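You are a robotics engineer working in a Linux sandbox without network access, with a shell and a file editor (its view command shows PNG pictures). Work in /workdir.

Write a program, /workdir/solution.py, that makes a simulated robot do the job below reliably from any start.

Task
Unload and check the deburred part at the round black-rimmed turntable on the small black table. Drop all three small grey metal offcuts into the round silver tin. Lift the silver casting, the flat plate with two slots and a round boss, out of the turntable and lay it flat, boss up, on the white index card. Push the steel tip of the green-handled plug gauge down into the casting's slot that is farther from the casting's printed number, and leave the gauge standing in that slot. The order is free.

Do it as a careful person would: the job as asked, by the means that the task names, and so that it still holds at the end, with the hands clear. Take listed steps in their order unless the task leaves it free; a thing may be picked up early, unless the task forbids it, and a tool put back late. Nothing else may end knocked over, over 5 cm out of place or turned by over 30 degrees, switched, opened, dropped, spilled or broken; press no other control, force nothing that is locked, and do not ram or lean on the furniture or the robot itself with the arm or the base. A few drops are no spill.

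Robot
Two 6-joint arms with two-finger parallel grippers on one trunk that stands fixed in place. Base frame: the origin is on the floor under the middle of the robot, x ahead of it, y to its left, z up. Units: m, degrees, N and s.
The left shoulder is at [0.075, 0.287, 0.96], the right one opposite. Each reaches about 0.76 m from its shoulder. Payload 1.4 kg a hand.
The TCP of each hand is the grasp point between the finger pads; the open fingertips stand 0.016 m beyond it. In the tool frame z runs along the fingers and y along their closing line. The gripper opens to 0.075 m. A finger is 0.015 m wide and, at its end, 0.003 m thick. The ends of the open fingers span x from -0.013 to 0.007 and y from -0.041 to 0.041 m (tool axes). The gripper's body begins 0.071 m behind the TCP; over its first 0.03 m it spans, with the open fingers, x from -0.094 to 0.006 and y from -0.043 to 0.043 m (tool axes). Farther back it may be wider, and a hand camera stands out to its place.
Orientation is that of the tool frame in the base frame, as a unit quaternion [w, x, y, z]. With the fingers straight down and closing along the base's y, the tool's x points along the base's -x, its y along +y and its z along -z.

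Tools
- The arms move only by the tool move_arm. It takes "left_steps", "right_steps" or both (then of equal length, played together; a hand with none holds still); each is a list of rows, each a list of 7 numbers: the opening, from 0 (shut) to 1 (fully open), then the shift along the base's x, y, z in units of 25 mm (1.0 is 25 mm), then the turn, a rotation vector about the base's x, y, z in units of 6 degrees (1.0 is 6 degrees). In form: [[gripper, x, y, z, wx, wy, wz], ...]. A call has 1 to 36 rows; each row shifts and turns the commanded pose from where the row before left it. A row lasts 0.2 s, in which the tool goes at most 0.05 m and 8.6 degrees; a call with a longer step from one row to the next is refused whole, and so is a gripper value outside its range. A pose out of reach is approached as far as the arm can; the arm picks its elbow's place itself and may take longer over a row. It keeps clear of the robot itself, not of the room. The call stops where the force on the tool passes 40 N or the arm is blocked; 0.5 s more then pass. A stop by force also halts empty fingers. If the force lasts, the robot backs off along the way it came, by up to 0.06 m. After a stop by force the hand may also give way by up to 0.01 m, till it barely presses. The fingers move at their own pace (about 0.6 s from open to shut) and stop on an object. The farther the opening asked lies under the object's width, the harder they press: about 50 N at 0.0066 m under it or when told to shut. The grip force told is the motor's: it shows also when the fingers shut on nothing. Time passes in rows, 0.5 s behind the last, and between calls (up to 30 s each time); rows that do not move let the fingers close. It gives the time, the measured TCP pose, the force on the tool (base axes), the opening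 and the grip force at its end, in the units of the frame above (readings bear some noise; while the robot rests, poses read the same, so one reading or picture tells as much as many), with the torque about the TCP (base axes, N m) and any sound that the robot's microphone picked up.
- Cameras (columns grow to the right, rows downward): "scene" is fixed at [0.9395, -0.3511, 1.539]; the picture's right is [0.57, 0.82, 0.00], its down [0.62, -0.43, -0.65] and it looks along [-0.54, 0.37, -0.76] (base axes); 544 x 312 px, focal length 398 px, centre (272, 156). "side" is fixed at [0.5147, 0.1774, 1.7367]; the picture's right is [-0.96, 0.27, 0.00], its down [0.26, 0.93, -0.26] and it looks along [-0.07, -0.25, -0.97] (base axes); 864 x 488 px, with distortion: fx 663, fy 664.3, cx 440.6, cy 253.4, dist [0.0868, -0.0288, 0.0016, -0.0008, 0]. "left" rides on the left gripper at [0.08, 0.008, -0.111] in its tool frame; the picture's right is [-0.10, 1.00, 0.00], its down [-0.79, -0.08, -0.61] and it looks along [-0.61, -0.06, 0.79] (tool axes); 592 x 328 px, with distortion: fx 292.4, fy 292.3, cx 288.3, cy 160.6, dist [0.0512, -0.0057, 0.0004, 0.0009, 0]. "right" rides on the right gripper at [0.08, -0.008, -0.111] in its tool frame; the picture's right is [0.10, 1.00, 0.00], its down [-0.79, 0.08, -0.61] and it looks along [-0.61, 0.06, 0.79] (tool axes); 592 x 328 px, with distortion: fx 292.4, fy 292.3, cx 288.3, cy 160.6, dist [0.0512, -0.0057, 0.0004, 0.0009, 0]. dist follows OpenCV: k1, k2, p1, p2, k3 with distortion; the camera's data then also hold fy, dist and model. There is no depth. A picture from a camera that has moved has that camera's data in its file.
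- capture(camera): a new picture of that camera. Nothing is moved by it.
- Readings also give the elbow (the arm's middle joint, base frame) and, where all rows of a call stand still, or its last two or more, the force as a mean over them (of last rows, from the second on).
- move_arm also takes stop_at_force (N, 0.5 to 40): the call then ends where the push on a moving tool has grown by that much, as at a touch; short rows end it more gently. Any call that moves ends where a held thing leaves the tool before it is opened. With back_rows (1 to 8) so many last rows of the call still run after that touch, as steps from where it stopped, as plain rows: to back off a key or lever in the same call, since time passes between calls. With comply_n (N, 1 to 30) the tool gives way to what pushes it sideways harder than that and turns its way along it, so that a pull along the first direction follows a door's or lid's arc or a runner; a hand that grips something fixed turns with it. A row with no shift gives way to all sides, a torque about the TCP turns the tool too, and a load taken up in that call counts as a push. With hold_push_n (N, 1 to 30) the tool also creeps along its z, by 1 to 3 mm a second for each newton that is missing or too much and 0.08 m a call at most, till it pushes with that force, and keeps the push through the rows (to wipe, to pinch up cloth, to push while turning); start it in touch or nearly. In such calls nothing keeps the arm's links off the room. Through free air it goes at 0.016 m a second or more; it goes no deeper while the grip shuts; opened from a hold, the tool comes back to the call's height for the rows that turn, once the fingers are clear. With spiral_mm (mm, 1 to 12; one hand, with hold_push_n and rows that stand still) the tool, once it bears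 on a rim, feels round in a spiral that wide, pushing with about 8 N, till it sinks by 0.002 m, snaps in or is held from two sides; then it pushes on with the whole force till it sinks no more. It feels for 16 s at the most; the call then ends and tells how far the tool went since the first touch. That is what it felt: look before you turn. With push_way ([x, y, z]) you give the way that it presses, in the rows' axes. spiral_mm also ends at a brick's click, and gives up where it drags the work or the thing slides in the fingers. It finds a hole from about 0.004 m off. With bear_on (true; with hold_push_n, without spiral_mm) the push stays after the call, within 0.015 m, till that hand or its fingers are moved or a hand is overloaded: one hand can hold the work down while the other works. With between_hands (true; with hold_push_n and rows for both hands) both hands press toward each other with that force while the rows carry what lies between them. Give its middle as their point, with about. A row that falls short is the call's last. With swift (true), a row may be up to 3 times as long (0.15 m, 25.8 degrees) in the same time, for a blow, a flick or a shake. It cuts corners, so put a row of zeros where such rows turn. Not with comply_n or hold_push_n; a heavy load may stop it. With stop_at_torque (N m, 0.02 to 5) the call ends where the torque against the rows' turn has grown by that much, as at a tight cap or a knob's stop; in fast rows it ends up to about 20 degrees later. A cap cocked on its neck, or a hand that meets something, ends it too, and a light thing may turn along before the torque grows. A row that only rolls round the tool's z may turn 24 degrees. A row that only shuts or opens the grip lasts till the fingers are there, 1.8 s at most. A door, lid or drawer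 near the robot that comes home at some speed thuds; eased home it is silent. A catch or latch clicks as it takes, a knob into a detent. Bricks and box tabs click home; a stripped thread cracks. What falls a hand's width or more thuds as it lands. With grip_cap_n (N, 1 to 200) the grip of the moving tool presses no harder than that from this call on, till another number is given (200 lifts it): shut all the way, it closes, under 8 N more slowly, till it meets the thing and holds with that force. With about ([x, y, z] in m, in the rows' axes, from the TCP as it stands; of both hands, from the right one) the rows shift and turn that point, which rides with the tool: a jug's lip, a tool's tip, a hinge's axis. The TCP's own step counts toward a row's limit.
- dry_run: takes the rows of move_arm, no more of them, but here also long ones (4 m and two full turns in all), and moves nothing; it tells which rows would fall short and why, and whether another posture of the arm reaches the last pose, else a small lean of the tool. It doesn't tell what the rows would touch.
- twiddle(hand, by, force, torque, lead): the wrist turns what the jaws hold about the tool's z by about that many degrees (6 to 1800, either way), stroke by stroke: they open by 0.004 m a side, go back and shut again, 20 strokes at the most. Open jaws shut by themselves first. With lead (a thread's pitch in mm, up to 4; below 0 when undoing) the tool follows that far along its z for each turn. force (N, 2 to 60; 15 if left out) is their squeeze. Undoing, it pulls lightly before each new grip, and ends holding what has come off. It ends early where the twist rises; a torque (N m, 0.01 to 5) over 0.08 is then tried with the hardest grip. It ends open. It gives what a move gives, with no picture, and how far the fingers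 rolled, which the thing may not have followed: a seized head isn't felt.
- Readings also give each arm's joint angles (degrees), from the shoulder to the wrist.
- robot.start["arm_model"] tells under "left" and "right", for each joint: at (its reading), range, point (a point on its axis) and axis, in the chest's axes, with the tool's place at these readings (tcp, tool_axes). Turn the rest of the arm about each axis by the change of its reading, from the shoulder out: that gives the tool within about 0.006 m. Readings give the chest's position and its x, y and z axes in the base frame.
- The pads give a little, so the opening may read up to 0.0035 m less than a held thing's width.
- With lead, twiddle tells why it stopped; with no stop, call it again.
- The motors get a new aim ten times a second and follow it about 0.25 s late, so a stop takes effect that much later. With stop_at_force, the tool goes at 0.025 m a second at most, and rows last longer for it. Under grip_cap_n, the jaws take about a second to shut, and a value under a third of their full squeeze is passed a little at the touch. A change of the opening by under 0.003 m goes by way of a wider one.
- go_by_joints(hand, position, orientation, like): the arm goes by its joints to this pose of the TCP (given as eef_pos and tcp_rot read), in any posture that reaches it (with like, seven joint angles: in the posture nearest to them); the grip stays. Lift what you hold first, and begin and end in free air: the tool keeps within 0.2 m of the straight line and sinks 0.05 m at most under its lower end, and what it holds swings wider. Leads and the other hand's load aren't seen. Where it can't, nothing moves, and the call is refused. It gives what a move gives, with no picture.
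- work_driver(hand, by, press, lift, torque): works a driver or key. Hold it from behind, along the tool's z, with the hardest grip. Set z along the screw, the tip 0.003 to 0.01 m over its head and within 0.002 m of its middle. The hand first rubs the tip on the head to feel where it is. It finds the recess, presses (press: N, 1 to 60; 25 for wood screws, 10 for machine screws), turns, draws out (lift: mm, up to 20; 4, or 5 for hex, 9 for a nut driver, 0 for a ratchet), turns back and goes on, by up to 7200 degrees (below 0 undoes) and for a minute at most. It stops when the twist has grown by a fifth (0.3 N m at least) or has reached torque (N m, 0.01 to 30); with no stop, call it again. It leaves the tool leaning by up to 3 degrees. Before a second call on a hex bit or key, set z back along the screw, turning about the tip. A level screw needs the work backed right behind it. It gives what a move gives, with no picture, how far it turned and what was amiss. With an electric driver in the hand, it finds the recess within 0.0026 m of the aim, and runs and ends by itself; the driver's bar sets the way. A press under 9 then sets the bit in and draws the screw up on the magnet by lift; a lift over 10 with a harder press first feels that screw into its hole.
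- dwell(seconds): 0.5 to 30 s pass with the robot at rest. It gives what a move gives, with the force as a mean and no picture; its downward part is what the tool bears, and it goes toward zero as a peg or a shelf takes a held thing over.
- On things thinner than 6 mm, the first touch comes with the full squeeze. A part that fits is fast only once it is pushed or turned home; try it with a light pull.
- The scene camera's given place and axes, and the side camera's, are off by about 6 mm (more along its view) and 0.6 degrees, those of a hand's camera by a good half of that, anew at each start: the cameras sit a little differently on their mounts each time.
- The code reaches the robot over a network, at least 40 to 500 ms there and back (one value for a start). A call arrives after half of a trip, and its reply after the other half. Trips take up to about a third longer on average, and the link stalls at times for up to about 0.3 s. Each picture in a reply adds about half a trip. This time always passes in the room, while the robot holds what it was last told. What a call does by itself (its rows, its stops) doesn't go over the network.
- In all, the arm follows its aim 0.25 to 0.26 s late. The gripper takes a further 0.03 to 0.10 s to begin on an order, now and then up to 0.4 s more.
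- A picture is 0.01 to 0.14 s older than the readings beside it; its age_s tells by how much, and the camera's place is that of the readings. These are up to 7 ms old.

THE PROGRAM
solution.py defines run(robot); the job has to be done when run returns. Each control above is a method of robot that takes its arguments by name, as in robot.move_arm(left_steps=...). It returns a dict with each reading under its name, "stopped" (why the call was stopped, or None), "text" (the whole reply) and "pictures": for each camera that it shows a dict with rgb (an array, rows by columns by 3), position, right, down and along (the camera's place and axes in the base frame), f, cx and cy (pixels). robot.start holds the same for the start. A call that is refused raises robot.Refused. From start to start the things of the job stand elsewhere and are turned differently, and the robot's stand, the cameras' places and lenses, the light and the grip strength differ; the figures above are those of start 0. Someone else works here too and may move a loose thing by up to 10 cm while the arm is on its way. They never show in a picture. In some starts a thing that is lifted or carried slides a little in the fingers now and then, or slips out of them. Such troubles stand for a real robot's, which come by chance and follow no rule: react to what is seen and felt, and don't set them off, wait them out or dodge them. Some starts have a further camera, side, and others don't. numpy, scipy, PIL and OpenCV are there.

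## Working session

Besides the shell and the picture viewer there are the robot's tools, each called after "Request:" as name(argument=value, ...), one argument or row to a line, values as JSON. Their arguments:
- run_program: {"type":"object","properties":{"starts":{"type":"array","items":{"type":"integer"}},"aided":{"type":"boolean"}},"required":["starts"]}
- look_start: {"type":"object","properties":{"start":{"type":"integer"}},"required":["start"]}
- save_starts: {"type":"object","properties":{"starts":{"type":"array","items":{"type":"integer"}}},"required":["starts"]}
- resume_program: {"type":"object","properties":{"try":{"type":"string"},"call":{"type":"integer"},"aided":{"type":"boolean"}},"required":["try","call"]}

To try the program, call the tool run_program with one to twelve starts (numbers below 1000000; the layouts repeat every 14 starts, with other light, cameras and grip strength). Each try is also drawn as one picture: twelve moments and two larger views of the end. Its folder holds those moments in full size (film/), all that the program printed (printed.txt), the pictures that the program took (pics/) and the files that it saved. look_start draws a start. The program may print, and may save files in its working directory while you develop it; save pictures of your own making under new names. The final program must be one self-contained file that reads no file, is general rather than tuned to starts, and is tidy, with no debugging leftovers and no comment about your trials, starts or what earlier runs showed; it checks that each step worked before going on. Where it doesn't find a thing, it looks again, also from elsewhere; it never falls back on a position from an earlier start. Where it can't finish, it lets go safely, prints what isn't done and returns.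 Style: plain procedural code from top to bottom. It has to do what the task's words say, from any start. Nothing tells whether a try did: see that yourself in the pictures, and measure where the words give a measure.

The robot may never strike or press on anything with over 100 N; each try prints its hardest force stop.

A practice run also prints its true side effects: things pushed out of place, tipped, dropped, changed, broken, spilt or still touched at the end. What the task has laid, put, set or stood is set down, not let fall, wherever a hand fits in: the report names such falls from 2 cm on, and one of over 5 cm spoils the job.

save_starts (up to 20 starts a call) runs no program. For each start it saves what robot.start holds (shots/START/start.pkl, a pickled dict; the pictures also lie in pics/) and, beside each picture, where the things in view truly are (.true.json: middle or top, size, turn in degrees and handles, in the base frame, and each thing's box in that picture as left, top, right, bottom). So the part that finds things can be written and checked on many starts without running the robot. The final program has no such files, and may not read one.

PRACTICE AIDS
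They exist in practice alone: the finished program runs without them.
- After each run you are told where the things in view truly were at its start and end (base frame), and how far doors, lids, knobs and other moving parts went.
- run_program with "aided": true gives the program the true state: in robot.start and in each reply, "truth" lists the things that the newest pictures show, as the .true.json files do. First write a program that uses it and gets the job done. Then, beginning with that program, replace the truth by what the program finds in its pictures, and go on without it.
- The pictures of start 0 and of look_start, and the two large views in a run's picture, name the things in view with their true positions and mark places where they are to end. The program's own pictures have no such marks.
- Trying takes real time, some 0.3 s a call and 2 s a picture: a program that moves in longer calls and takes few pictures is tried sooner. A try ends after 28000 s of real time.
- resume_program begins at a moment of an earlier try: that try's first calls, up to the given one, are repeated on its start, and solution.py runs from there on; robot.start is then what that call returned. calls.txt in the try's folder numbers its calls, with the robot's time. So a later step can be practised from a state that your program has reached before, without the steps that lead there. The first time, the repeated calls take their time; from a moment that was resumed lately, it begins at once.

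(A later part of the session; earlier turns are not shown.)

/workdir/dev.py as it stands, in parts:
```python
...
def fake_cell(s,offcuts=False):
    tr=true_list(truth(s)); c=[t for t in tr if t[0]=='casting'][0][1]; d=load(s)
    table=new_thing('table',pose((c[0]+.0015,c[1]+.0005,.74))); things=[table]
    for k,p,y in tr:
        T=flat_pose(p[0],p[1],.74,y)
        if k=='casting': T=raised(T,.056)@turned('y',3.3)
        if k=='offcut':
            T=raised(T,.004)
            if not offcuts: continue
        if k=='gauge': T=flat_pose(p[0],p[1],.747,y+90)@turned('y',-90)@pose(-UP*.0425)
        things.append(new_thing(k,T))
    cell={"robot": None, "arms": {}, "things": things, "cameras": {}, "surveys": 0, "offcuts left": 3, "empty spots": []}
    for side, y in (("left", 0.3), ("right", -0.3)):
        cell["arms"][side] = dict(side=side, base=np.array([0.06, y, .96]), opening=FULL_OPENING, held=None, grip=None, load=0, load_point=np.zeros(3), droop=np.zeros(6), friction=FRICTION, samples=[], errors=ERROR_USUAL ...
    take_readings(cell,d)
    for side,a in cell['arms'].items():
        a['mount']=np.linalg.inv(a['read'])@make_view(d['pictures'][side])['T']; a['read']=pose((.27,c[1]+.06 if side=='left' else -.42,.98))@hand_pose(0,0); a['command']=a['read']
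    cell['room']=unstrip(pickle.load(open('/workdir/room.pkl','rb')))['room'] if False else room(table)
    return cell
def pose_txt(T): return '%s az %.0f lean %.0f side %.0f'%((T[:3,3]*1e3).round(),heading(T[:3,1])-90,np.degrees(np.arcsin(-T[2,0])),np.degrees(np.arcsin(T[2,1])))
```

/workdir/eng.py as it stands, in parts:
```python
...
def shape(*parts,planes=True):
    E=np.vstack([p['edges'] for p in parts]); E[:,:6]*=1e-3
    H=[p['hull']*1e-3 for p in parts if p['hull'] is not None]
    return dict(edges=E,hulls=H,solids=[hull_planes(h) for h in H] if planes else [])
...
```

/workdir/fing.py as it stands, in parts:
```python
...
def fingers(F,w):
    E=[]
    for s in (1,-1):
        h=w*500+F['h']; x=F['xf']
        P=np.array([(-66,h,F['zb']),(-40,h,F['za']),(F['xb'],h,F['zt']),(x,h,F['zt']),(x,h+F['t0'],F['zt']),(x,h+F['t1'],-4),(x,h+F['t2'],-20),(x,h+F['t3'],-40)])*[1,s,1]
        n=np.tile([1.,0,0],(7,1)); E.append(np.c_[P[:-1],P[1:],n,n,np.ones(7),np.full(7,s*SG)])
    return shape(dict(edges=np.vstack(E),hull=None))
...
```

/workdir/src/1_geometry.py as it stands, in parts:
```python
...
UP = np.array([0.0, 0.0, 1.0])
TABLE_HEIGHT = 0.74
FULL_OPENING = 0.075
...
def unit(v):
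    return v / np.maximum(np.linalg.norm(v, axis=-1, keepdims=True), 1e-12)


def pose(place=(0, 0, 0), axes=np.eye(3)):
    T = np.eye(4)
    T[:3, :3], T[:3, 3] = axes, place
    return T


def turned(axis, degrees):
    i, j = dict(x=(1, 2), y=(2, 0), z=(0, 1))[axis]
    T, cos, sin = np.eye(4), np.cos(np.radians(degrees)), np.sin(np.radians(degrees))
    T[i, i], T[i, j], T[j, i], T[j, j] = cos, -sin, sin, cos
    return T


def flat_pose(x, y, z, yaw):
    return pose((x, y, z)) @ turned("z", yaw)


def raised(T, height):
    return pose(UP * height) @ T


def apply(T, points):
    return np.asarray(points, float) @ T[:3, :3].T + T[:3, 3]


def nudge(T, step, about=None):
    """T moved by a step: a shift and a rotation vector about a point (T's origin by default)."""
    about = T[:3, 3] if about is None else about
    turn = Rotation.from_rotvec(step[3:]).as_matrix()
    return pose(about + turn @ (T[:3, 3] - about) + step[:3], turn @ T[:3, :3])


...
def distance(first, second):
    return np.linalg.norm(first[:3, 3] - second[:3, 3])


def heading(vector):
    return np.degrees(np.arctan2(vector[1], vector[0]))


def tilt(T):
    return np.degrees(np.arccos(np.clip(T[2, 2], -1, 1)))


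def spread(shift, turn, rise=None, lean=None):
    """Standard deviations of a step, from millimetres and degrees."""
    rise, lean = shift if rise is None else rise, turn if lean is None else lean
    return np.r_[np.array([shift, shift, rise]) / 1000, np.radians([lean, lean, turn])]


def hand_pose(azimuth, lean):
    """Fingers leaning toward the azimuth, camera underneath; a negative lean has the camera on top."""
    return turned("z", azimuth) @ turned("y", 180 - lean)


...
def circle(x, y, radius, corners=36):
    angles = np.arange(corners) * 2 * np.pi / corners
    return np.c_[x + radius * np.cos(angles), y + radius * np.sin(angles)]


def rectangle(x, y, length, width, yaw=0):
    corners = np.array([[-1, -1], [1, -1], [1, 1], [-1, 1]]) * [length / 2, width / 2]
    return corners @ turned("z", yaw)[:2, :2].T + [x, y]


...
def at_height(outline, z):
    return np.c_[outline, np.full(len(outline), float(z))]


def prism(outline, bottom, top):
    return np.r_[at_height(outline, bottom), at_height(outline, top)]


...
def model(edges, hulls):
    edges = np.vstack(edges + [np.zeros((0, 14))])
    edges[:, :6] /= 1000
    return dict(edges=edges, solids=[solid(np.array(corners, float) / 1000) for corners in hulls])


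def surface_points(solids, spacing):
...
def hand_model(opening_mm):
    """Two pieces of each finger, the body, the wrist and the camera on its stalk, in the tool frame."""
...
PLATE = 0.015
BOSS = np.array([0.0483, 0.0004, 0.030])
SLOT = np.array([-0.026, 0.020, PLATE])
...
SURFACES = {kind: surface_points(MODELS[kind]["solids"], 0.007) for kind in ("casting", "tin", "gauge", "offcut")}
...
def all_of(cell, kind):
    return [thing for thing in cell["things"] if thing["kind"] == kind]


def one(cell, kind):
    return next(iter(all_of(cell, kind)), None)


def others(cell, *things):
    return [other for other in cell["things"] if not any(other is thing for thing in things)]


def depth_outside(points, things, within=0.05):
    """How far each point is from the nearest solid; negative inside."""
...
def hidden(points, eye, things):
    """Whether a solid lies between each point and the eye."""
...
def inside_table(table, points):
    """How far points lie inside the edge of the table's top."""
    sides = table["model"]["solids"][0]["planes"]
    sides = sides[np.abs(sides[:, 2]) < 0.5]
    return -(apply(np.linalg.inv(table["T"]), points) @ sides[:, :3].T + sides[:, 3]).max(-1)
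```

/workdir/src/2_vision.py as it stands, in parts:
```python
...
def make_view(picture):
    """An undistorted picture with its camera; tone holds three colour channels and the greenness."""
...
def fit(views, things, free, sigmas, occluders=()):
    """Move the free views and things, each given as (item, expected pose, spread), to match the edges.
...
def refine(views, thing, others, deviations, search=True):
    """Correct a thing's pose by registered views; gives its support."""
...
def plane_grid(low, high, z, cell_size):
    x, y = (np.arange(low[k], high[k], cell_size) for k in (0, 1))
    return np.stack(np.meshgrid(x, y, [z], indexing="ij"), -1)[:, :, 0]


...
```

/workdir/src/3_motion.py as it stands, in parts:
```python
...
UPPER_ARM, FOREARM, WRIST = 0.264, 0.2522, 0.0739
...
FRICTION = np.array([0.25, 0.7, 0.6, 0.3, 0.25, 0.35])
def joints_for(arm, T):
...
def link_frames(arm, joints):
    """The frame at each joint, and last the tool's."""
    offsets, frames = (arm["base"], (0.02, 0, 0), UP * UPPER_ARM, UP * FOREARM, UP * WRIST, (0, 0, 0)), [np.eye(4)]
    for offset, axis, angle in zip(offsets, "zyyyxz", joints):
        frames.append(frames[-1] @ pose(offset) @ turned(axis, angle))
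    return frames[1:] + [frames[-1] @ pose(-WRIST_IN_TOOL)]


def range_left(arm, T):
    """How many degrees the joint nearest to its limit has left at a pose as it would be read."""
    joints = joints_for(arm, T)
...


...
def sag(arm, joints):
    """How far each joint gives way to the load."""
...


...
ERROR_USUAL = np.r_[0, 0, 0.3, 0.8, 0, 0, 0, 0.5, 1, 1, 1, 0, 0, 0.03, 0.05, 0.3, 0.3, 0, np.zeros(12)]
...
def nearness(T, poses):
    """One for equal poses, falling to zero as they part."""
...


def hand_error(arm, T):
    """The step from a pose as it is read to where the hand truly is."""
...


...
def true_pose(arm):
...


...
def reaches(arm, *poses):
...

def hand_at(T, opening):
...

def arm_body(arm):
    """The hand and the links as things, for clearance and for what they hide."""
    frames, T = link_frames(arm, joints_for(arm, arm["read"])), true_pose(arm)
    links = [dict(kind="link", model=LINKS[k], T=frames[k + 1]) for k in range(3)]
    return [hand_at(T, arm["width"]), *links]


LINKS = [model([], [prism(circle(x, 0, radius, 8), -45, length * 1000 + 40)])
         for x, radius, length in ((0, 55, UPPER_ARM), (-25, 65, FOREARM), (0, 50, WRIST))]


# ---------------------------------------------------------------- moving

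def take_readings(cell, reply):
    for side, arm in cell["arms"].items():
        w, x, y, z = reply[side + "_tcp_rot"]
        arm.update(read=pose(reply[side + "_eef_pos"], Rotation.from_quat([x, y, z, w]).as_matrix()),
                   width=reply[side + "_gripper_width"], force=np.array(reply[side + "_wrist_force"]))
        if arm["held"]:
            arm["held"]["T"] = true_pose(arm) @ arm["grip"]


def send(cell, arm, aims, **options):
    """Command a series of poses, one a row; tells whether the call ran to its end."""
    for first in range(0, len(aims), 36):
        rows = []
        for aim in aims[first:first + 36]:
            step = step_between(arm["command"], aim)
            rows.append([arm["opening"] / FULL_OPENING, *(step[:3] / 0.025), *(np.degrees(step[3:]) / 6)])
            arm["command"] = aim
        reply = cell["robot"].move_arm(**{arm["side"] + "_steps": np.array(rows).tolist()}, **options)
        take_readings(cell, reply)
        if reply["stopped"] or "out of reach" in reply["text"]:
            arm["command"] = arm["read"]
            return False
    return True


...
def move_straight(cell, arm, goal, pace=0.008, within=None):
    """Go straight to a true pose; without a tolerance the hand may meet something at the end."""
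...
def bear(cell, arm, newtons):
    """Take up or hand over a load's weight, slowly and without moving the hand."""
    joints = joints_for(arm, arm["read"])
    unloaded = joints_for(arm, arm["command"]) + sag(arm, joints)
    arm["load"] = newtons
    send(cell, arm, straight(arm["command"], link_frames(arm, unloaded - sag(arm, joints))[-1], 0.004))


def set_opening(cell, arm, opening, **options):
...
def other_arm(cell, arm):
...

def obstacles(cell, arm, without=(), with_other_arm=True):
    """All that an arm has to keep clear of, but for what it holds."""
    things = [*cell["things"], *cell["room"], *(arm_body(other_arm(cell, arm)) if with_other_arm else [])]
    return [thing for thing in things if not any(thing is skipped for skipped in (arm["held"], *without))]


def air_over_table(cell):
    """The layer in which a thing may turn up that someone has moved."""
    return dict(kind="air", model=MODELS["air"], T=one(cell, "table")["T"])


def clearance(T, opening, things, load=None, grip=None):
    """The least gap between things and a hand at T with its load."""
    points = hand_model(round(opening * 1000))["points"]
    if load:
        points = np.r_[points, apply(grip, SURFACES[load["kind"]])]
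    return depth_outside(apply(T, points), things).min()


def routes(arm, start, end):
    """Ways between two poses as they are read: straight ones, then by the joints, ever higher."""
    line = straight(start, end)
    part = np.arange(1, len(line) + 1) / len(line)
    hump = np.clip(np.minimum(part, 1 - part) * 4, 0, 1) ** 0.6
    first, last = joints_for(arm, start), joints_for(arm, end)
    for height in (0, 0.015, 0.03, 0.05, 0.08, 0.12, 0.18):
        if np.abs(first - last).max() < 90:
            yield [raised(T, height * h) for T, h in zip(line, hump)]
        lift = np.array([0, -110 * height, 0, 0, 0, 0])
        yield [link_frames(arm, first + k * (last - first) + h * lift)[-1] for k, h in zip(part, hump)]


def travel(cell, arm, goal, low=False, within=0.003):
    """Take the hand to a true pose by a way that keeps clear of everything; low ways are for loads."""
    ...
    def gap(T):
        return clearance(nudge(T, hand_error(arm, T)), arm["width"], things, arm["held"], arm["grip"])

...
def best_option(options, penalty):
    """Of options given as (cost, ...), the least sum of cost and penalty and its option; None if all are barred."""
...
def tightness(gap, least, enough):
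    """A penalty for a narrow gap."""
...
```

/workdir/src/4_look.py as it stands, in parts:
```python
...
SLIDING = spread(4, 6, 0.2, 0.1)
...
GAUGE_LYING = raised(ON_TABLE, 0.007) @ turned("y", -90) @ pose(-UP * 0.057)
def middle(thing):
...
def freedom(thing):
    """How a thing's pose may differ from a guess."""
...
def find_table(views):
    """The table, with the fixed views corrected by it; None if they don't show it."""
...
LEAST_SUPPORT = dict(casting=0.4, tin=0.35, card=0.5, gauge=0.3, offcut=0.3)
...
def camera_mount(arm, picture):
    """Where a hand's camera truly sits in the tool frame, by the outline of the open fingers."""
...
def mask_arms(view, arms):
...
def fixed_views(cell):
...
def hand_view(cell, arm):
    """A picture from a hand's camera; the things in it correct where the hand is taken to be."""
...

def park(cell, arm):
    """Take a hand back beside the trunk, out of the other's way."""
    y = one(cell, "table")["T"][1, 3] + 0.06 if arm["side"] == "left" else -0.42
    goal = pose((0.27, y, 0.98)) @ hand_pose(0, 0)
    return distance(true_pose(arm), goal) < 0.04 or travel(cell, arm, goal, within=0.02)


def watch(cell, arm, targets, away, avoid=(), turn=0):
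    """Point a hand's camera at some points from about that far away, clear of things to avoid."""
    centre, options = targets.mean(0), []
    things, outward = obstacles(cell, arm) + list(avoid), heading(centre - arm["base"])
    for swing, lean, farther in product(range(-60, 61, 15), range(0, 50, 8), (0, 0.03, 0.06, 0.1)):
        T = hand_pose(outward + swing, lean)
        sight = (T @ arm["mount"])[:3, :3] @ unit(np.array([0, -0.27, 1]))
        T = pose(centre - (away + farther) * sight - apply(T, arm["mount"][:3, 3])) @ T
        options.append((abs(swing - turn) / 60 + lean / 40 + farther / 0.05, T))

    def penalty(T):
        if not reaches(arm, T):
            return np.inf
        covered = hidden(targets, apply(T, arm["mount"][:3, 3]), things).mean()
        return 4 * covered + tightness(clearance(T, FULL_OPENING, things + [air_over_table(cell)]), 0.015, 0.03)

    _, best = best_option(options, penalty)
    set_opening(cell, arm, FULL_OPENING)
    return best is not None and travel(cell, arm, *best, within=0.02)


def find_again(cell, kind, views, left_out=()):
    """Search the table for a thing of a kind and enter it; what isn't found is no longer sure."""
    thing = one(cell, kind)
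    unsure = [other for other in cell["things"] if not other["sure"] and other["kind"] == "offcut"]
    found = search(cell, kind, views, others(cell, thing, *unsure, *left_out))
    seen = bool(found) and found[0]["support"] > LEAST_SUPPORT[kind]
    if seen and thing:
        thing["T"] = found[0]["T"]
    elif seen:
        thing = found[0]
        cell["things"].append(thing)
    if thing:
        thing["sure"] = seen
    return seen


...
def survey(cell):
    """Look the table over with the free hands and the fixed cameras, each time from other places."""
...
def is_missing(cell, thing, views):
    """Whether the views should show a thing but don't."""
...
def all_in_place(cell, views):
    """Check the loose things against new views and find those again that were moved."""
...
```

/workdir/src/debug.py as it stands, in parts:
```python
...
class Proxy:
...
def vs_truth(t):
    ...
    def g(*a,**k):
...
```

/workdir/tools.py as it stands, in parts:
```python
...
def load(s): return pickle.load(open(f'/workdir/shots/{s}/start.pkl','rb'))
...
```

View /workdir/runs/008_start11/film.png

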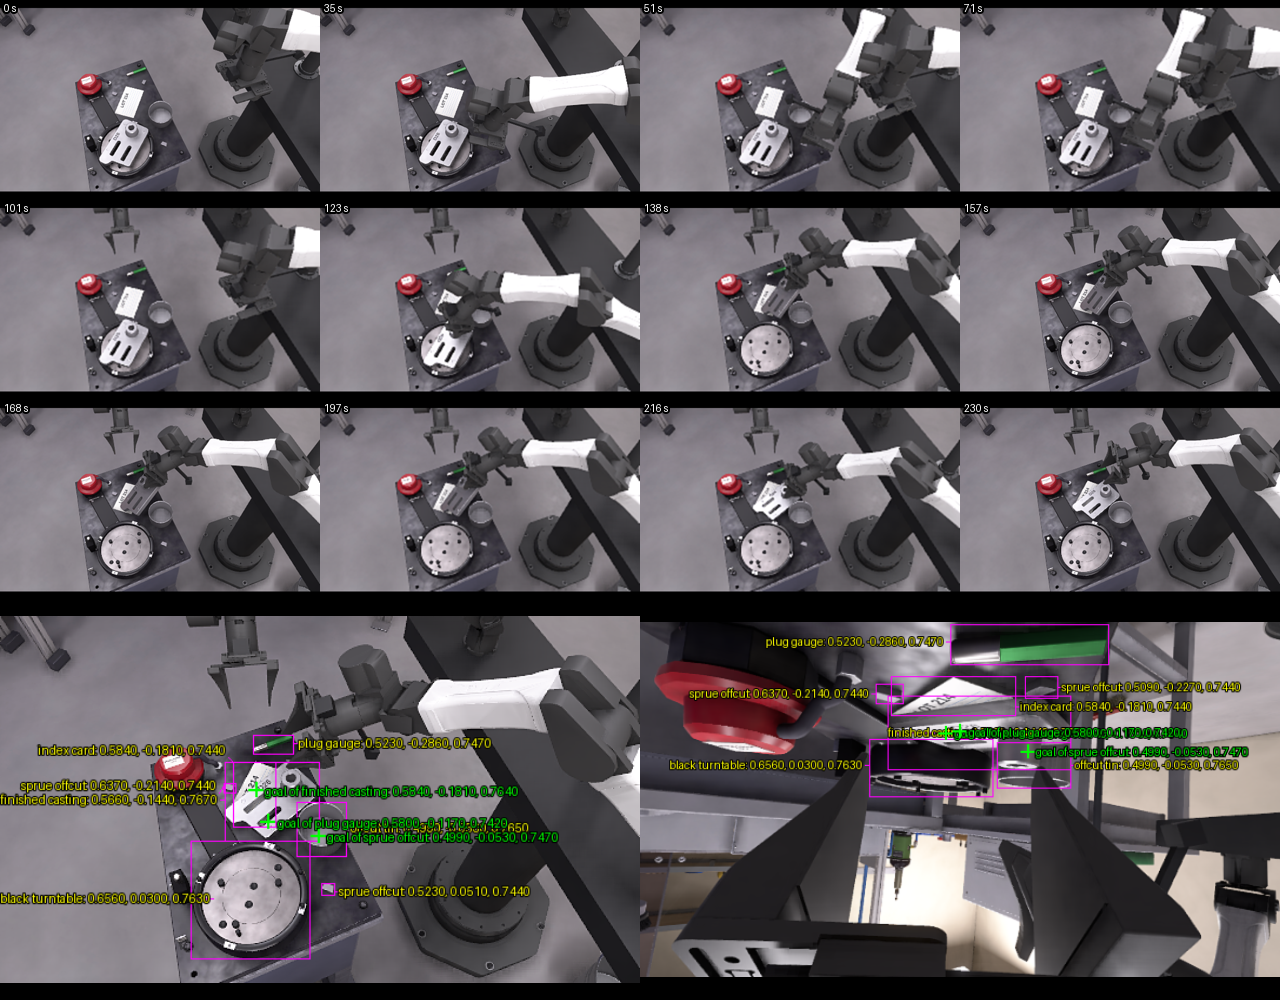

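```bash
cd /workdir && python3 - <<'E'
s=open('src/3_motion.py').read()
old=s[s.index('def arm_body(arm):'):s.index('# ---------------------------------------------------------------- moving')]
new='''LINKS = [model([], [prism(circle(x, 0, radius, 8), -45, length * 1000 + 40)])
         for x, radius, length in ((0, 55, UPPER_ARM), (-25, 65, FOREARM), (0, 50, WRIST))]
LINK_POINTS = [surface_points(link["solids"], 0.035) for link in LINKS]


def arm_body(arm, T=None):
    """The hand and the links as things, where they are or with the hand at T."""
    T, opening = (true_pose(arm), arm["width"]) if T is None else (T, FULL_OPENING)
    frames = link_frames(arm, joints_for(arm, T))
    return [hand_at(T, opening), *(dict(kind="link", model=link, T=frame) for link, frame in zip(LINKS, frames[1:]))]


def clearance(arm, T, opening, things, load=None, grip=None):
    """The least gap between things and an arm with its hand at T, load included."""
    points = hand_model(round(opening * 1000))["points"]
    if load:
        points = np.r_[points, apply(grip, SURFACES[load["kind"]])]
    gap = depth_outside(apply(T, points), things).min()
    bodies = [thing for thing in things if thing["kind"] in ("hand", "link")]
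    if bodies:
        links = [apply(frame, points) for frame, points in zip(link_frames(arm, joints_for(arm, T))[2:], LINK_POINTS[1:])]
        gap = min(gap, depth_outside(np.vstack(links), bodies).min() + 0.012)
    return gap


'''
s=s.replace(old,new)
old=s[s.index('def clearance(T, opening, things'):s.index('def routes(')]
s=s.replace(old,'')
s=s.replace('clearance(nudge(T, hand_error(arm, T)), arm["width"]','clearance(arm, nudge(T, hand_error(arm, T)), arm["width"]')
s=s.replace('''            arm["command"] = arm["read"]
            return False''','''            joints = joints_for(arm, arm["read"])
            arm["command"] = link_frames(arm, joints - sag(arm, joints))[-1]
            return False''')
old=s[s.index('def obstacles('):s.index('def air_over_table')]
s=s.replace(old,'''def parking_pose(cell, arm):
    y = one(cell, "table")["T"][1, 3] + 0.13 if arm["side"] == "left" else -0.42
    return pose((0.27, y, 0.98)) @ hand_pose(0, 0)


def obstacles(cell, arm, without=None, parked=False):
    """All that an arm has to keep clear of, the other arm as it stands or parked, but not what either holds."""
    other = other_arm(cell, arm)
    return [*others(cell, arm["held"], without), *cell["room"],
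            *arm_body(other, parking_pose(cell, other) if parked else None)]


'''.replace(", but not what either holds",""))
open('src/3_motion.py','w').write(s)

s=open('src/4_look.py').read()
old=s[s.index('def park('):s.index('def find_again(')]
new='''def park(cell, arm):
    """Take a hand back beside the trunk, out of the other's way."""
    goal = parking_pose(cell, arm)
    return distance(true_pose(arm), goal) < 0.04 or travel(cell, arm, goal, within=0.02)


def plan_watch(cell, arm, targets, away, things, turn=0, along=None):
    """A hand pose whose camera sees some points from about that far away, if wished along a heading."""
    centre, options = targets.mean(0), []
    outward = heading(centre - arm["base"])
    for swing, lean, farther, aside in product(range(-75, 76, 15), range(0, 50, 8), (0, 0.03, 0.06, 0.1), (0, -0.4, 0.4)):
        T = hand_pose(outward + swing, lean)
        sight = (T @ arm["mount"])[:3, :3] @ unit(np.array([aside, -0.27, 1]))
        T = pose(centre - (away + farther) * sight - apply(T, arm["mount"][:3, 3])) @ T
        askew = abs(swing - turn) / 60 if along is None else 4 * abs(sight @ turned("z", along)[:3, 1])
        options.append((askew + lean / 40 + farther / 0.05 + 2 * abs(aside), T))

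    def penalty(T):
        if not reaches(arm, T):
            return np.inf
        narrow = tightness(clearance(arm, T, FULL_OPENING, things + [air_over_table(cell)]), 0.015, 0.035)
        return narrow if narrow == np.inf else narrow + 6 * hidden(targets, apply(T, arm["mount"][:3, 3]), things).mean()

    return best_option(options, penalty)[1]


def watch(cell, arm, targets, away, avoid=(), **wishes):
    """Point a free hand's camera at some points, clear of further things to avoid."""
    plan = plan_watch(cell, arm, targets, away, obstacles(cell, arm) + list(avoid), **wishes)
    set_opening(cell, arm, FULL_OPENING)
    return plan is not None and travel(cell, arm, *plan, within=0.02)


'''
s=s.replace(old,new)
open('src/4_look.py','w').write(s)
E
cat > src/5_job.py <<'E'
# ---------------------------------------------------------------- picking up and letting go

HOVER = 0.06


def backed_off(T, height):
    """A hand pose drawn back to a height above itself, halfway between upward and along the fingers."""
    way = UP - T[:3, 2]
    return pose(way / way[2] * height) @ T


def just_above_table(T, opening, gap):
    """A hand pose shifted up or down till its fingertips are that far from the table."""
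    tips = [(x, y * (opening / 2 + 0.003), 0.016) for x in (-0.007, 0.007) for y in (-1, 1)]
    return raised(T, TABLE_HEIGHT + gap - apply(T, tips)[:, 2].min())


def low_obstacles(cell, arm, without):
    """Obstacles for planning work right on the table's top, with the other arm parked."""
    table, *things = obstacles(cell, arm, without, parked=True)
    top, *fixtures = table["model"]["solids"]
    return [dict(table, model=dict(solids=[top]), T=raised(table["T"], -0.007)), dict(table, model=dict(solids=fixtures)), *things]


def grasp_penalty(cell, arm, T, opening, things, height=HOVER):
    """Bars a hand pose that can't be reached, and counts narrow gaps and earlier failures against it."""
    if not reaches(arm, T, backed_off(T, height)):
        return np.inf
    penalty = 0
    for h in (0, 0.02, 0.04):
        penalty = max(penalty, tightness(clearance(arm, backed_off(T, h), opening, things), 0.002, 0.008))
        if penalty == np.inf:
            break
    return penalty + 2 * (nearness(T, cell["failed grasps"]) ** 10).sum()


def withdraw(cell, arm, height=HOVER):
    move_straight(cell, arm, backed_off(true_pose(arm), height), 0.012)


def approach(cell, arm, thing, grasp, opening, height):
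    """Bring the open fingers round a thing, looking on the way; fails if anything is not as expected."""
    relative = np.linalg.inv(thing["T"]) @ grasp
    if not travel(cell, arm, backed_off(grasp, height), within=0.006):
        return False
    views = [hand_view(cell, arm), *fixed_views(cell)]
    if not all_in_place(cell, views):
        return False
    refine(views[:1], thing, others(cell, thing), freedom(thing) / 2)
    set_opening(cell, arm, opening)
    if move_straight(cell, arm, backed_off(thing["T"] @ relative, 0.02), 0.012, within=0.004):
        views = [hand_view(cell, arm)]
        if not is_missing(cell, thing, views):
            refine(views, thing, others(cell, thing), freedom(thing) / 2)
            if move_straight(cell, arm, thing["T"] @ relative, within=0.0015):
                return True
    withdraw(cell, arm, 0.04)
    return False


def take(cell, arm, thing, grasp, opening, height=HOVER):
    """Grip a thing; tells whether the fingers hold something of its width."""
    if approach(cell, arm, thing, grasp, opening, height):
        set_opening(cell, arm, 0)
        thing["sure"] = False
        least, most = GRIP_WIDTHS[thing["kind"]]
        if least < arm["width"] < most:
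            arm.update(held=thing, grip=np.linalg.inv(true_pose(arm)) @ thing["T"], held_width=arm["width"])
            return True
        set_opening(cell, arm, opening)
        withdraw(cell, arm, height)
    cell["failed grasps"] = np.r_[cell["failed grasps"], [grasp]]
    return False


GRIP_WIDTHS = dict(offcut=(0.004, 0.025), casting=(0.03, 0.045), gauge=(0.008, 0.02))


def still_holds(cell, arm):
    if arm["held"] and arm["width"] < arm["held_width"] / 2:
        arm["held"] = None
        bear(cell, arm, 0)
    return arm["held"] is not None


def measure_load(cell, arm, views, deviations):
    """Find how the held thing sits in the hand now; tells whether it was seen."""
    thing = arm["held"]
    seen = refine(views, thing, others(cell, thing), deviations)[0] > LEAST_SUPPORT[thing["kind"]]
    if seen:
        arm["grip"] = np.linalg.inv(true_pose(arm)) @ thing["T"]
    thing["T"] = true_pose(arm) @ arm["grip"]
    return seen


def let_go(cell, arm, opening):
    bear(cell, arm, 0)
    arm["held"] = None
    set_opening(cell, arm, opening)


def all_views(cell):
    return [*(hand_view(cell, arm) for arm in cell["arms"].values()), *fixed_views(cell)]


# ---------------------------------------------------------------- offcuts

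def plan_offcut_grasp(cell, offcut):
    """The arm, hand pose and opening with which to take an offcut across its width."""
    yaw, centre, options = heading(offcut["T"][:3, 0]), offcut["T"][:3, 3], []
    things = {side: low_obstacles(cell, arm, offcut) for side, arm in cell["arms"].items()}
    for arm, flip, skew, lean, side, opening in product(cell["arms"].values(), (0, 180), (0, -12, 12, -24, 24),
                                                        range(-32, 49, 8), (0, -6, 6, -12, 12, -20, 20), (0.034, 0.026)):
        T = turned("z", yaw + flip + skew) @ turned("x", side) @ hand_pose(0, lean)
        if joints_for(arm, pose(centre) @ T)[2] > 0:
            T = just_above_table(pose(centre - 0.012 * T[:3, 2]) @ T, opening, 0.0015)
            cost = (skew / 15) ** 2 + (lean / 25) ** 2 + (side / 10) ** 2 + (0.034 - opening) / 0.01
            options.append((cost + np.linalg.norm(centre - arm["base"]) / 0.1, arm, T, opening))
    return best_option(options, lambda arm, T, opening: grasp_penalty(cell, arm, T, opening, things[arm["side"]]))[1]


def plan_drop(cell, arm):
    """The hand pose in which to let go of an offcut, as deep in the tin as is safe."""
    tin, things, options = one(cell, "tin"), obstacles(cell, arm), []
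    outward = heading(tin["T"][:3, 3] - arm["base"])
    for swing, lean, back, height in product((0, -25, 25, -50, 50), range(0, 49, 8), (-0.01, 0, 0.01, 0.018),
                                             (0.02, 0.03, 0.045, 0.06)):
        T = hand_pose(outward + swing, lean)
        spot = tin["T"][:3, 3] + UP * height - back * turned("z", outward + swing)[:3, 0]
        cost = abs(swing) / 100 + abs(lean - 16) / 50 + abs(back) / 0.03 + height / 0.012
        options.append((cost, pose(spot - apply(T, arm["grip"][:3, 3])) @ T, 0.07 - height))

    def penalty(T, rise):
        if not reaches(arm, T, raised(T, rise)):
            return np.inf
        return tightness(clearance(arm, T, arm["width"] + 0.012, things), 0.004, 0.012)

    return best_option(options, penalty)[1]


def drop_in_tin(cell, arm):
    """Carry the held offcut over the tin, make sure of the tin, and let go inside it."""
    tin = one(cell, "tin")
    for _ in range(4):
        if not tin["sure"]:
            survey(cell)
        plan = plan_drop(cell, arm)
        if not plan or not travel(cell, arm, raised(*plan), within=0.006) or not still_holds(cell, arm):
            return False
        goal, view = np.linalg.inv(tin["T"]) @ plan[0], hand_view(cell, arm)
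        if is_missing(cell, tin, [view]):
            find_again(cell, "tin", [view, *fixed_views(cell)])
        else:
            refine([view], tin, others(cell, tin), spread(3, 0.01, 0.2), search=False)
            move_straight(cell, arm, tin["T"] @ goal, within=0.004)
            cell["things"] = others(cell, arm["held"])
            let_go(cell, arm, arm["held_width"] + 0.012)
            move_straight(cell, arm, raised(tin["T"] @ goal, plan[1]), 0.012)
            return True
    return False


def clear_offcuts(cell):
    for _ in range(12):
        if not cell["offcuts left"]:
            return
        offcuts = [thing for thing in all_of(cell, "offcut") if thing["sure"]]
        if not offcuts:
            survey(cell)
            continue
        offcut = max(offcuts, key=lambda thing: thing["T"][1, 3])
        plan = plan_offcut_grasp(cell, offcut)
        if plan is None:
            offcut["sure"] = False
            continue
        arm, grasp, opening = plan
        park(cell, other_arm(cell, arm))
        if take(cell, arm, offcut, grasp, opening):
            withdraw(cell, arm)
            if still_holds(cell, arm) and drop_in_tin(cell, arm):
                cell["offcuts left"] -= 1


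# ---------------------------------------------------------------- casting

CASTING_WEIGHT = 6.3
CASTING_OPENING = 0.06
CARRY_HEIGHT = 0.075


def casting_places(cell):
    """For each yaw, where the casting lies most nearly on the card's middle and clear of its neighbours."""
    card, things = one(cell, "card"), low_obstacles(cell, cell["arms"]["left"], one(cell, "casting"))[1:]
    centre, size = card["T"][:3, 3], 0.002
    grid = plane_grid(centre - 0.16, centre + 0.16, TABLE_HEIGHT, size)
    gaps = np.min([depth_outside(grid.reshape(-1, 3) + UP * z, things, 0.02) for z in (0.004, 0.02, 0.048)], 0)
    spots = apply(card["T"], plane_grid((-0.046, -0.034), (0.047, 0.035), 0.002, size).reshape(-1, 3))
    off_centre = np.linalg.norm(apply(np.linalg.inv(card["T"]), spots)[:, :2] / [0.014, 0.010], axis=1)
    plate, places = SURFACES["casting"][SURFACES["casting"][:, 2] < 0.001], []
    for yaw in range(-180, 180, 5):
        i, j = ((spots[:, None, :2] + apply(turned("z", yaw), plate)[:, :2] - grid[0, 0, :2]) / size).round().astype(int).T
        costs = off_centre ** 1.5 + tightness(gaps.reshape(grid.shape[:2])[i, j].min(0), 0.002, 0.007)
        places.append((costs.min(), flat_pose(*spots[costs.argmin()], yaw)))
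    return places


def plan_casting_place(arm, grip, places, things):
    """The cost and the hand pose of the best place for the casting, held as given."""
    def penalty(T):
        if not reaches(arm, T, raised(T, CARRY_HEIGHT)):
            return np.inf
        return tightness(clearance(arm, T, CASTING_OPENING, things), 0.004, 0.012)

    options = [(cost + (pivot / 6) ** 2, place @ np.linalg.inv(grip) @ turned("y", pivot))
               for cost, place in places for pivot in (0, -8, 8, -16, 16, -28, 28)]
    return best_option([(cost + (joints_for(arm, T)[5] / 90) ** 2, T) for cost, T in options], penalty)


def plan_casting_grasp(cell, places):
    """The arm and the grasp round the boss that can both lift the casting and lay it on the card.

    The fingers close along the casting's length, so that its weight can't swing it between the pads.
    """
    casting, options = one(cell, "casting"), []
    things = {side: low_obstacles(cell, arm, casting) for side, arm in cell["arms"].items()}
    for arm, side, skew, lean in product(cell["arms"].values(), (-90, 90), (0, -6, 6, -12, 12), range(10, 71, 5)):
        T = casting["T"] @ pose(BOSS + UP * 0.005) @ hand_pose(side + skew, lean)
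        options.append(((skew / 3) ** 2 + ((lean - 45) / 25) ** 2, arm, T))
    least = min(cost for cost, _ in places)

    def penalty(arm, T):
        if not reaches(arm, raised(T, 0.035)):
            return np.inf
        narrow = grasp_penalty(cell, arm, T, CASTING_OPENING, things[arm["side"]], 0.04)
        if narrow < np.inf:
            narrow += plan_casting_place(arm, np.linalg.inv(T) @ casting["T"], places, things[arm["side"]])[0] - least
        return narrow

    return best_option(options, penalty)[1]


def watch_card(cell, arm, grasp, places):
    """Set the other hand to watch the card, clear of the arm that will bring the casting."""
    casting = one(cell, "casting")
    grip = np.linalg.inv(grasp) @ casting["T"]
    T, = plan_casting_place(arm, grip, places, low_obstacles(cell, arm, casting))[1]
    avoid = [part for hand in (T, raised(T, CARRY_HEIGHT), raised(grasp, 0.035))
             for part in (*arm_body(arm, hand), dict(casting, T=hand @ grip))]
    corners = apply(T @ grip, at_height(rectangle(0, 0, 0.14, 0.08), PLATE + 0.002))
    if not watch(cell, other_arm(cell, arm), corners, 0.3, avoid):
        park(cell, other_arm(cell, arm))


def set_down_casting(cell, arm, places):
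    """Carry the casting over the card, check it and its neighbours, and lower it till it rests."""
    for height in (CARRY_HEIGHT, CARRY_HEIGHT, CARRY_HEIGHT, CARRY_HEIGHT):
        plan = plan_casting_place(arm, arm["grip"], places, low_obstacles(cell, arm, None))[1]
        if not plan or not travel(cell, arm, raised(*plan, height), low=True, within=0.008) or not still_holds(cell, arm):
            return False
        views = all_views(cell)
        measure_load(cell, arm, views, spread(3, 4))
        if all_in_place(cell, views):
            break
        places = casting_places(cell)
    plan = plan_casting_place(arm, arm["grip"], places, low_obstacles(cell, arm, None))[1]
    if not plan:
        return False
    place = plan[0] @ arm["grip"]
    move_straight(cell, arm, raised(*plan, 0.015), 0.01, within=0.003)
    measure_load(cell, arm, all_views(cell), spread(3, 3))
    move_straight(cell, arm, raised(place @ np.linalg.inv(arm["grip"]), 0.005), 0.005, within=0.002)
    move_straight(cell, arm, raised(place @ np.linalg.inv(arm["grip"]), -0.002), 0.003)
    return still_holds(cell, arm)


def casting_is_placed(cell):
    casting, card = one(cell, "casting"), one(cell, "card")
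    x, y, z = np.abs(apply(np.linalg.inv(card["T"]), middle(casting)))
    return casting["sure"] and tilt(casting["T"]) < 2.5 and x < 0.05 and y < 0.036 and z < 0.006


def place_casting(cell):
    casting = one(cell, "casting")
    for _ in range(4):
        if not casting["sure"]:
            survey(cell)
        if casting_is_placed(cell):
            return
        places = casting_places(cell)
        plan = plan_casting_grasp(cell, places)
        if plan is None:
            return
        arm, grasp = plan
        park(cell, arm)
        watch_card(cell, arm, grasp, places)
        if not take(cell, arm, casting, grasp, CASTING_OPENING, 0.04):
            continue
        start, arm["load_point"] = true_pose(arm), apply(arm["grip"], (0.006, 0, 0.01))
        bear(cell, arm, CASTING_WEIGHT)
        move_straight(cell, arm, raised(start, 0.035), 0.005, within=0.005)
        if still_holds(cell, arm):
            measure_load(cell, arm, [hand_view(cell, arm), *fixed_views(cell)], spread(3, 5))
            set_down_casting(cell, arm, places)
        let_go(cell, arm, CASTING_OPENING)
        withdraw(cell, arm, 0.045)
        casting["sure"] = refine(all_views(cell), casting, others(cell, casting), spread(4, 3, 2, 2))[0] > LEAST_SUPPORT["casting"]


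# ---------------------------------------------------------------- gauge

GAUGE_OPENING = 0.036


def gauge_grip(facing, lean, from_tip):
    """Where the lying gauge is in the tool frame when it is taken across its handle."""
    T = hand_pose(facing, lean)
    T = just_above_table(pose(apply(GAUGE_LYING, UP * from_tip) - 0.011 * T[:3, 2]) @ T, GAUGE_OPENING, 0.0007)
    return np.linalg.inv(T) @ GAUGE_LYING


def slot_bottom(cell):
    """The middle of the slot that is farther from the number, on the card."""
    return one(cell, "casting")["T"] @ pose(SLOT * [1, -cell["number side"], 0])


def plan_insertion(cell, arm, grip, things):
    """The cost and the hand pose that best stands the gauge, held as given, in its slot."""
    def penalty(T):
        if not reaches(arm, T, raised(T, 0.04), backed_off(T, 0.03)):
            return np.inf
        return tightness(clearance(arm, T, GAUGE_OPENING, things), 0.005, 0.015)

    poses = [pose(slot_bottom(cell)[:3, 3]) @ turned("z", yaw) @ np.linalg.inv(grip) for yaw in range(0, 360, 6)]
    return best_option([((joints_for(arm, T)[4] / 25) ** 2 + (joints_for(arm, T)[5] / 60) ** 2, T) for T in poses], penalty)


def standing_grips(cell):
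    """The grips from which the gauge can be stood in its slot, each with its cost and its arm."""
    options = []
    for arm in cell["arms"].values():
        things = low_obstacles(cell, arm, one(cell, "gauge"))
        for facing, lean in [(180, lean) for lean in range(-45, -14, 5)] + [(0, 45), (0, 55)]:
            grip = gauge_grip(facing, lean, 0.071)
            cost = plan_insertion(cell, arm, grip, things)[0] + ((abs(lean) - 35) / 15) ** 2
            if cost < np.inf:
                options.append((cost, arm, grip))
    return options


def plan_gauge_grasp(cell, lying, grips, things):
    """The cost, the arm and the best of some grips for the gauge as it lies."""
    return best_option(grips, lambda arm, grip: grasp_penalty(cell, arm, lying @ np.linalg.inv(grip), GAUGE_OPENING,
                                                              things[arm["side"]], 0.04))


def plan_gauge_turn(cell, grips, things):
    """An arm, a grip and a new place for the gauge, from which it can be taken in a standing grip."""
    gauge, table = one(cell, "gauge"), one(cell, "table")
    turning = [((lean / 25) ** 2 + abs(from_tip - 0.05) / 0.03, arm, gauge_grip(facing, lean, from_tip)) for arm, facing, lean, from_tip
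               in product(cell["arms"].values(), (0, 180), range(-24, 49, 12), (0.042, 0.055, 0.07))]
    turning = [(cost + grasp_penalty(cell, arm, gauge["T"] @ np.linalg.inv(grip), GAUGE_OPENING, things[arm["side"]], 0.04), arm, grip)
               for cost, arm, grip in turning]
    options = []
    for spot, yaw in product(plane_grid(middle(gauge) - 0.24, middle(gauge) + 0.24, 0, 0.015).reshape(-1, 3), range(0, 360, 15)):
        lying = flat_pose(*spot, yaw) @ GAUGE_LYING
        margin = inside_table(table, apply(lying, [UP * 0, UP * 0.085])).min()
        if margin > 0.004:
            options.append((np.linalg.norm(spot[:2] - middle(gauge)[:2]) / 0.08 + max(0.012 - margin, 0) / 0.008, lying))
    least = min(cost for cost, _, _ in grips)

    def penalty(lying):
        if not any(range_left(arm, lying @ np.linalg.inv(grip)) > 0 for _, arm, grip in grips):
            return np.inf
        narrow = tightness(depth_outside(apply(lying, SURFACES["gauge"]), things["left"][1:]).min(), 0.005, 0.015)
        if narrow < np.inf:
            narrow += plan_gauge_grasp(cell, lying, grips, things)[0] - least
        if narrow < np.inf:
            narrow += plan_gauge_grasp(cell, lying, turning, things)[0]
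        return narrow

    plan = best_option(options, penalty)[1]
    return plan and (*plan_gauge_grasp(cell, *plan, turning, things)[1], *plan)


def turn_gauge(cell, arm, grip, lying):
    """Lay the gauge down in a new place, keeping it low over the table."""
    gauge = one(cell, "gauge")
    park(cell, other_arm(cell, arm))
    if not take(cell, arm, gauge, gauge["T"] @ np.linalg.inv(grip), GAUGE_OPENING, 0.04):
        return
    start = true_pose(arm)
    move_straight(cell, arm, raised(start, 0.02), within=0.005)
    goal = lying @ np.linalg.inv(arm["grip"])
    if not travel(cell, arm, raised(goal, 0.02), low=True):
        goal = start
    hand_view(cell, arm)
    if still_holds(cell, arm):
        move_straight(cell, arm, goal, 0.005, within=0.0015)
    let_go(cell, arm, GAUGE_OPENING)
    withdraw(cell, arm, 0.04)
    gauge["T"] = lying
    gauge["sure"] = refine([hand_view(cell, arm)], gauge, others(cell, gauge), SLIDING)[0] > LEAST_SUPPORT["gauge"]


def watch_slot(cell, arm, grip):
    """Set the other hand to look along the slot, clear of the arm that will bring the gauge."""
    T, = plan_insertion(cell, arm, grip, low_obstacles(cell, arm, one(cell, "gauge")))[1]
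    avoid = [part for hand in (T, raised(T, 0.04), backed_off(T, 0.03)) for part in arm_body(arm, hand)]
    targets = apply(slot_bottom(cell), [(x, 0, z) for x in (-0.02, 0, 0.02) for z in (0.017, 0.035, 0.055)])
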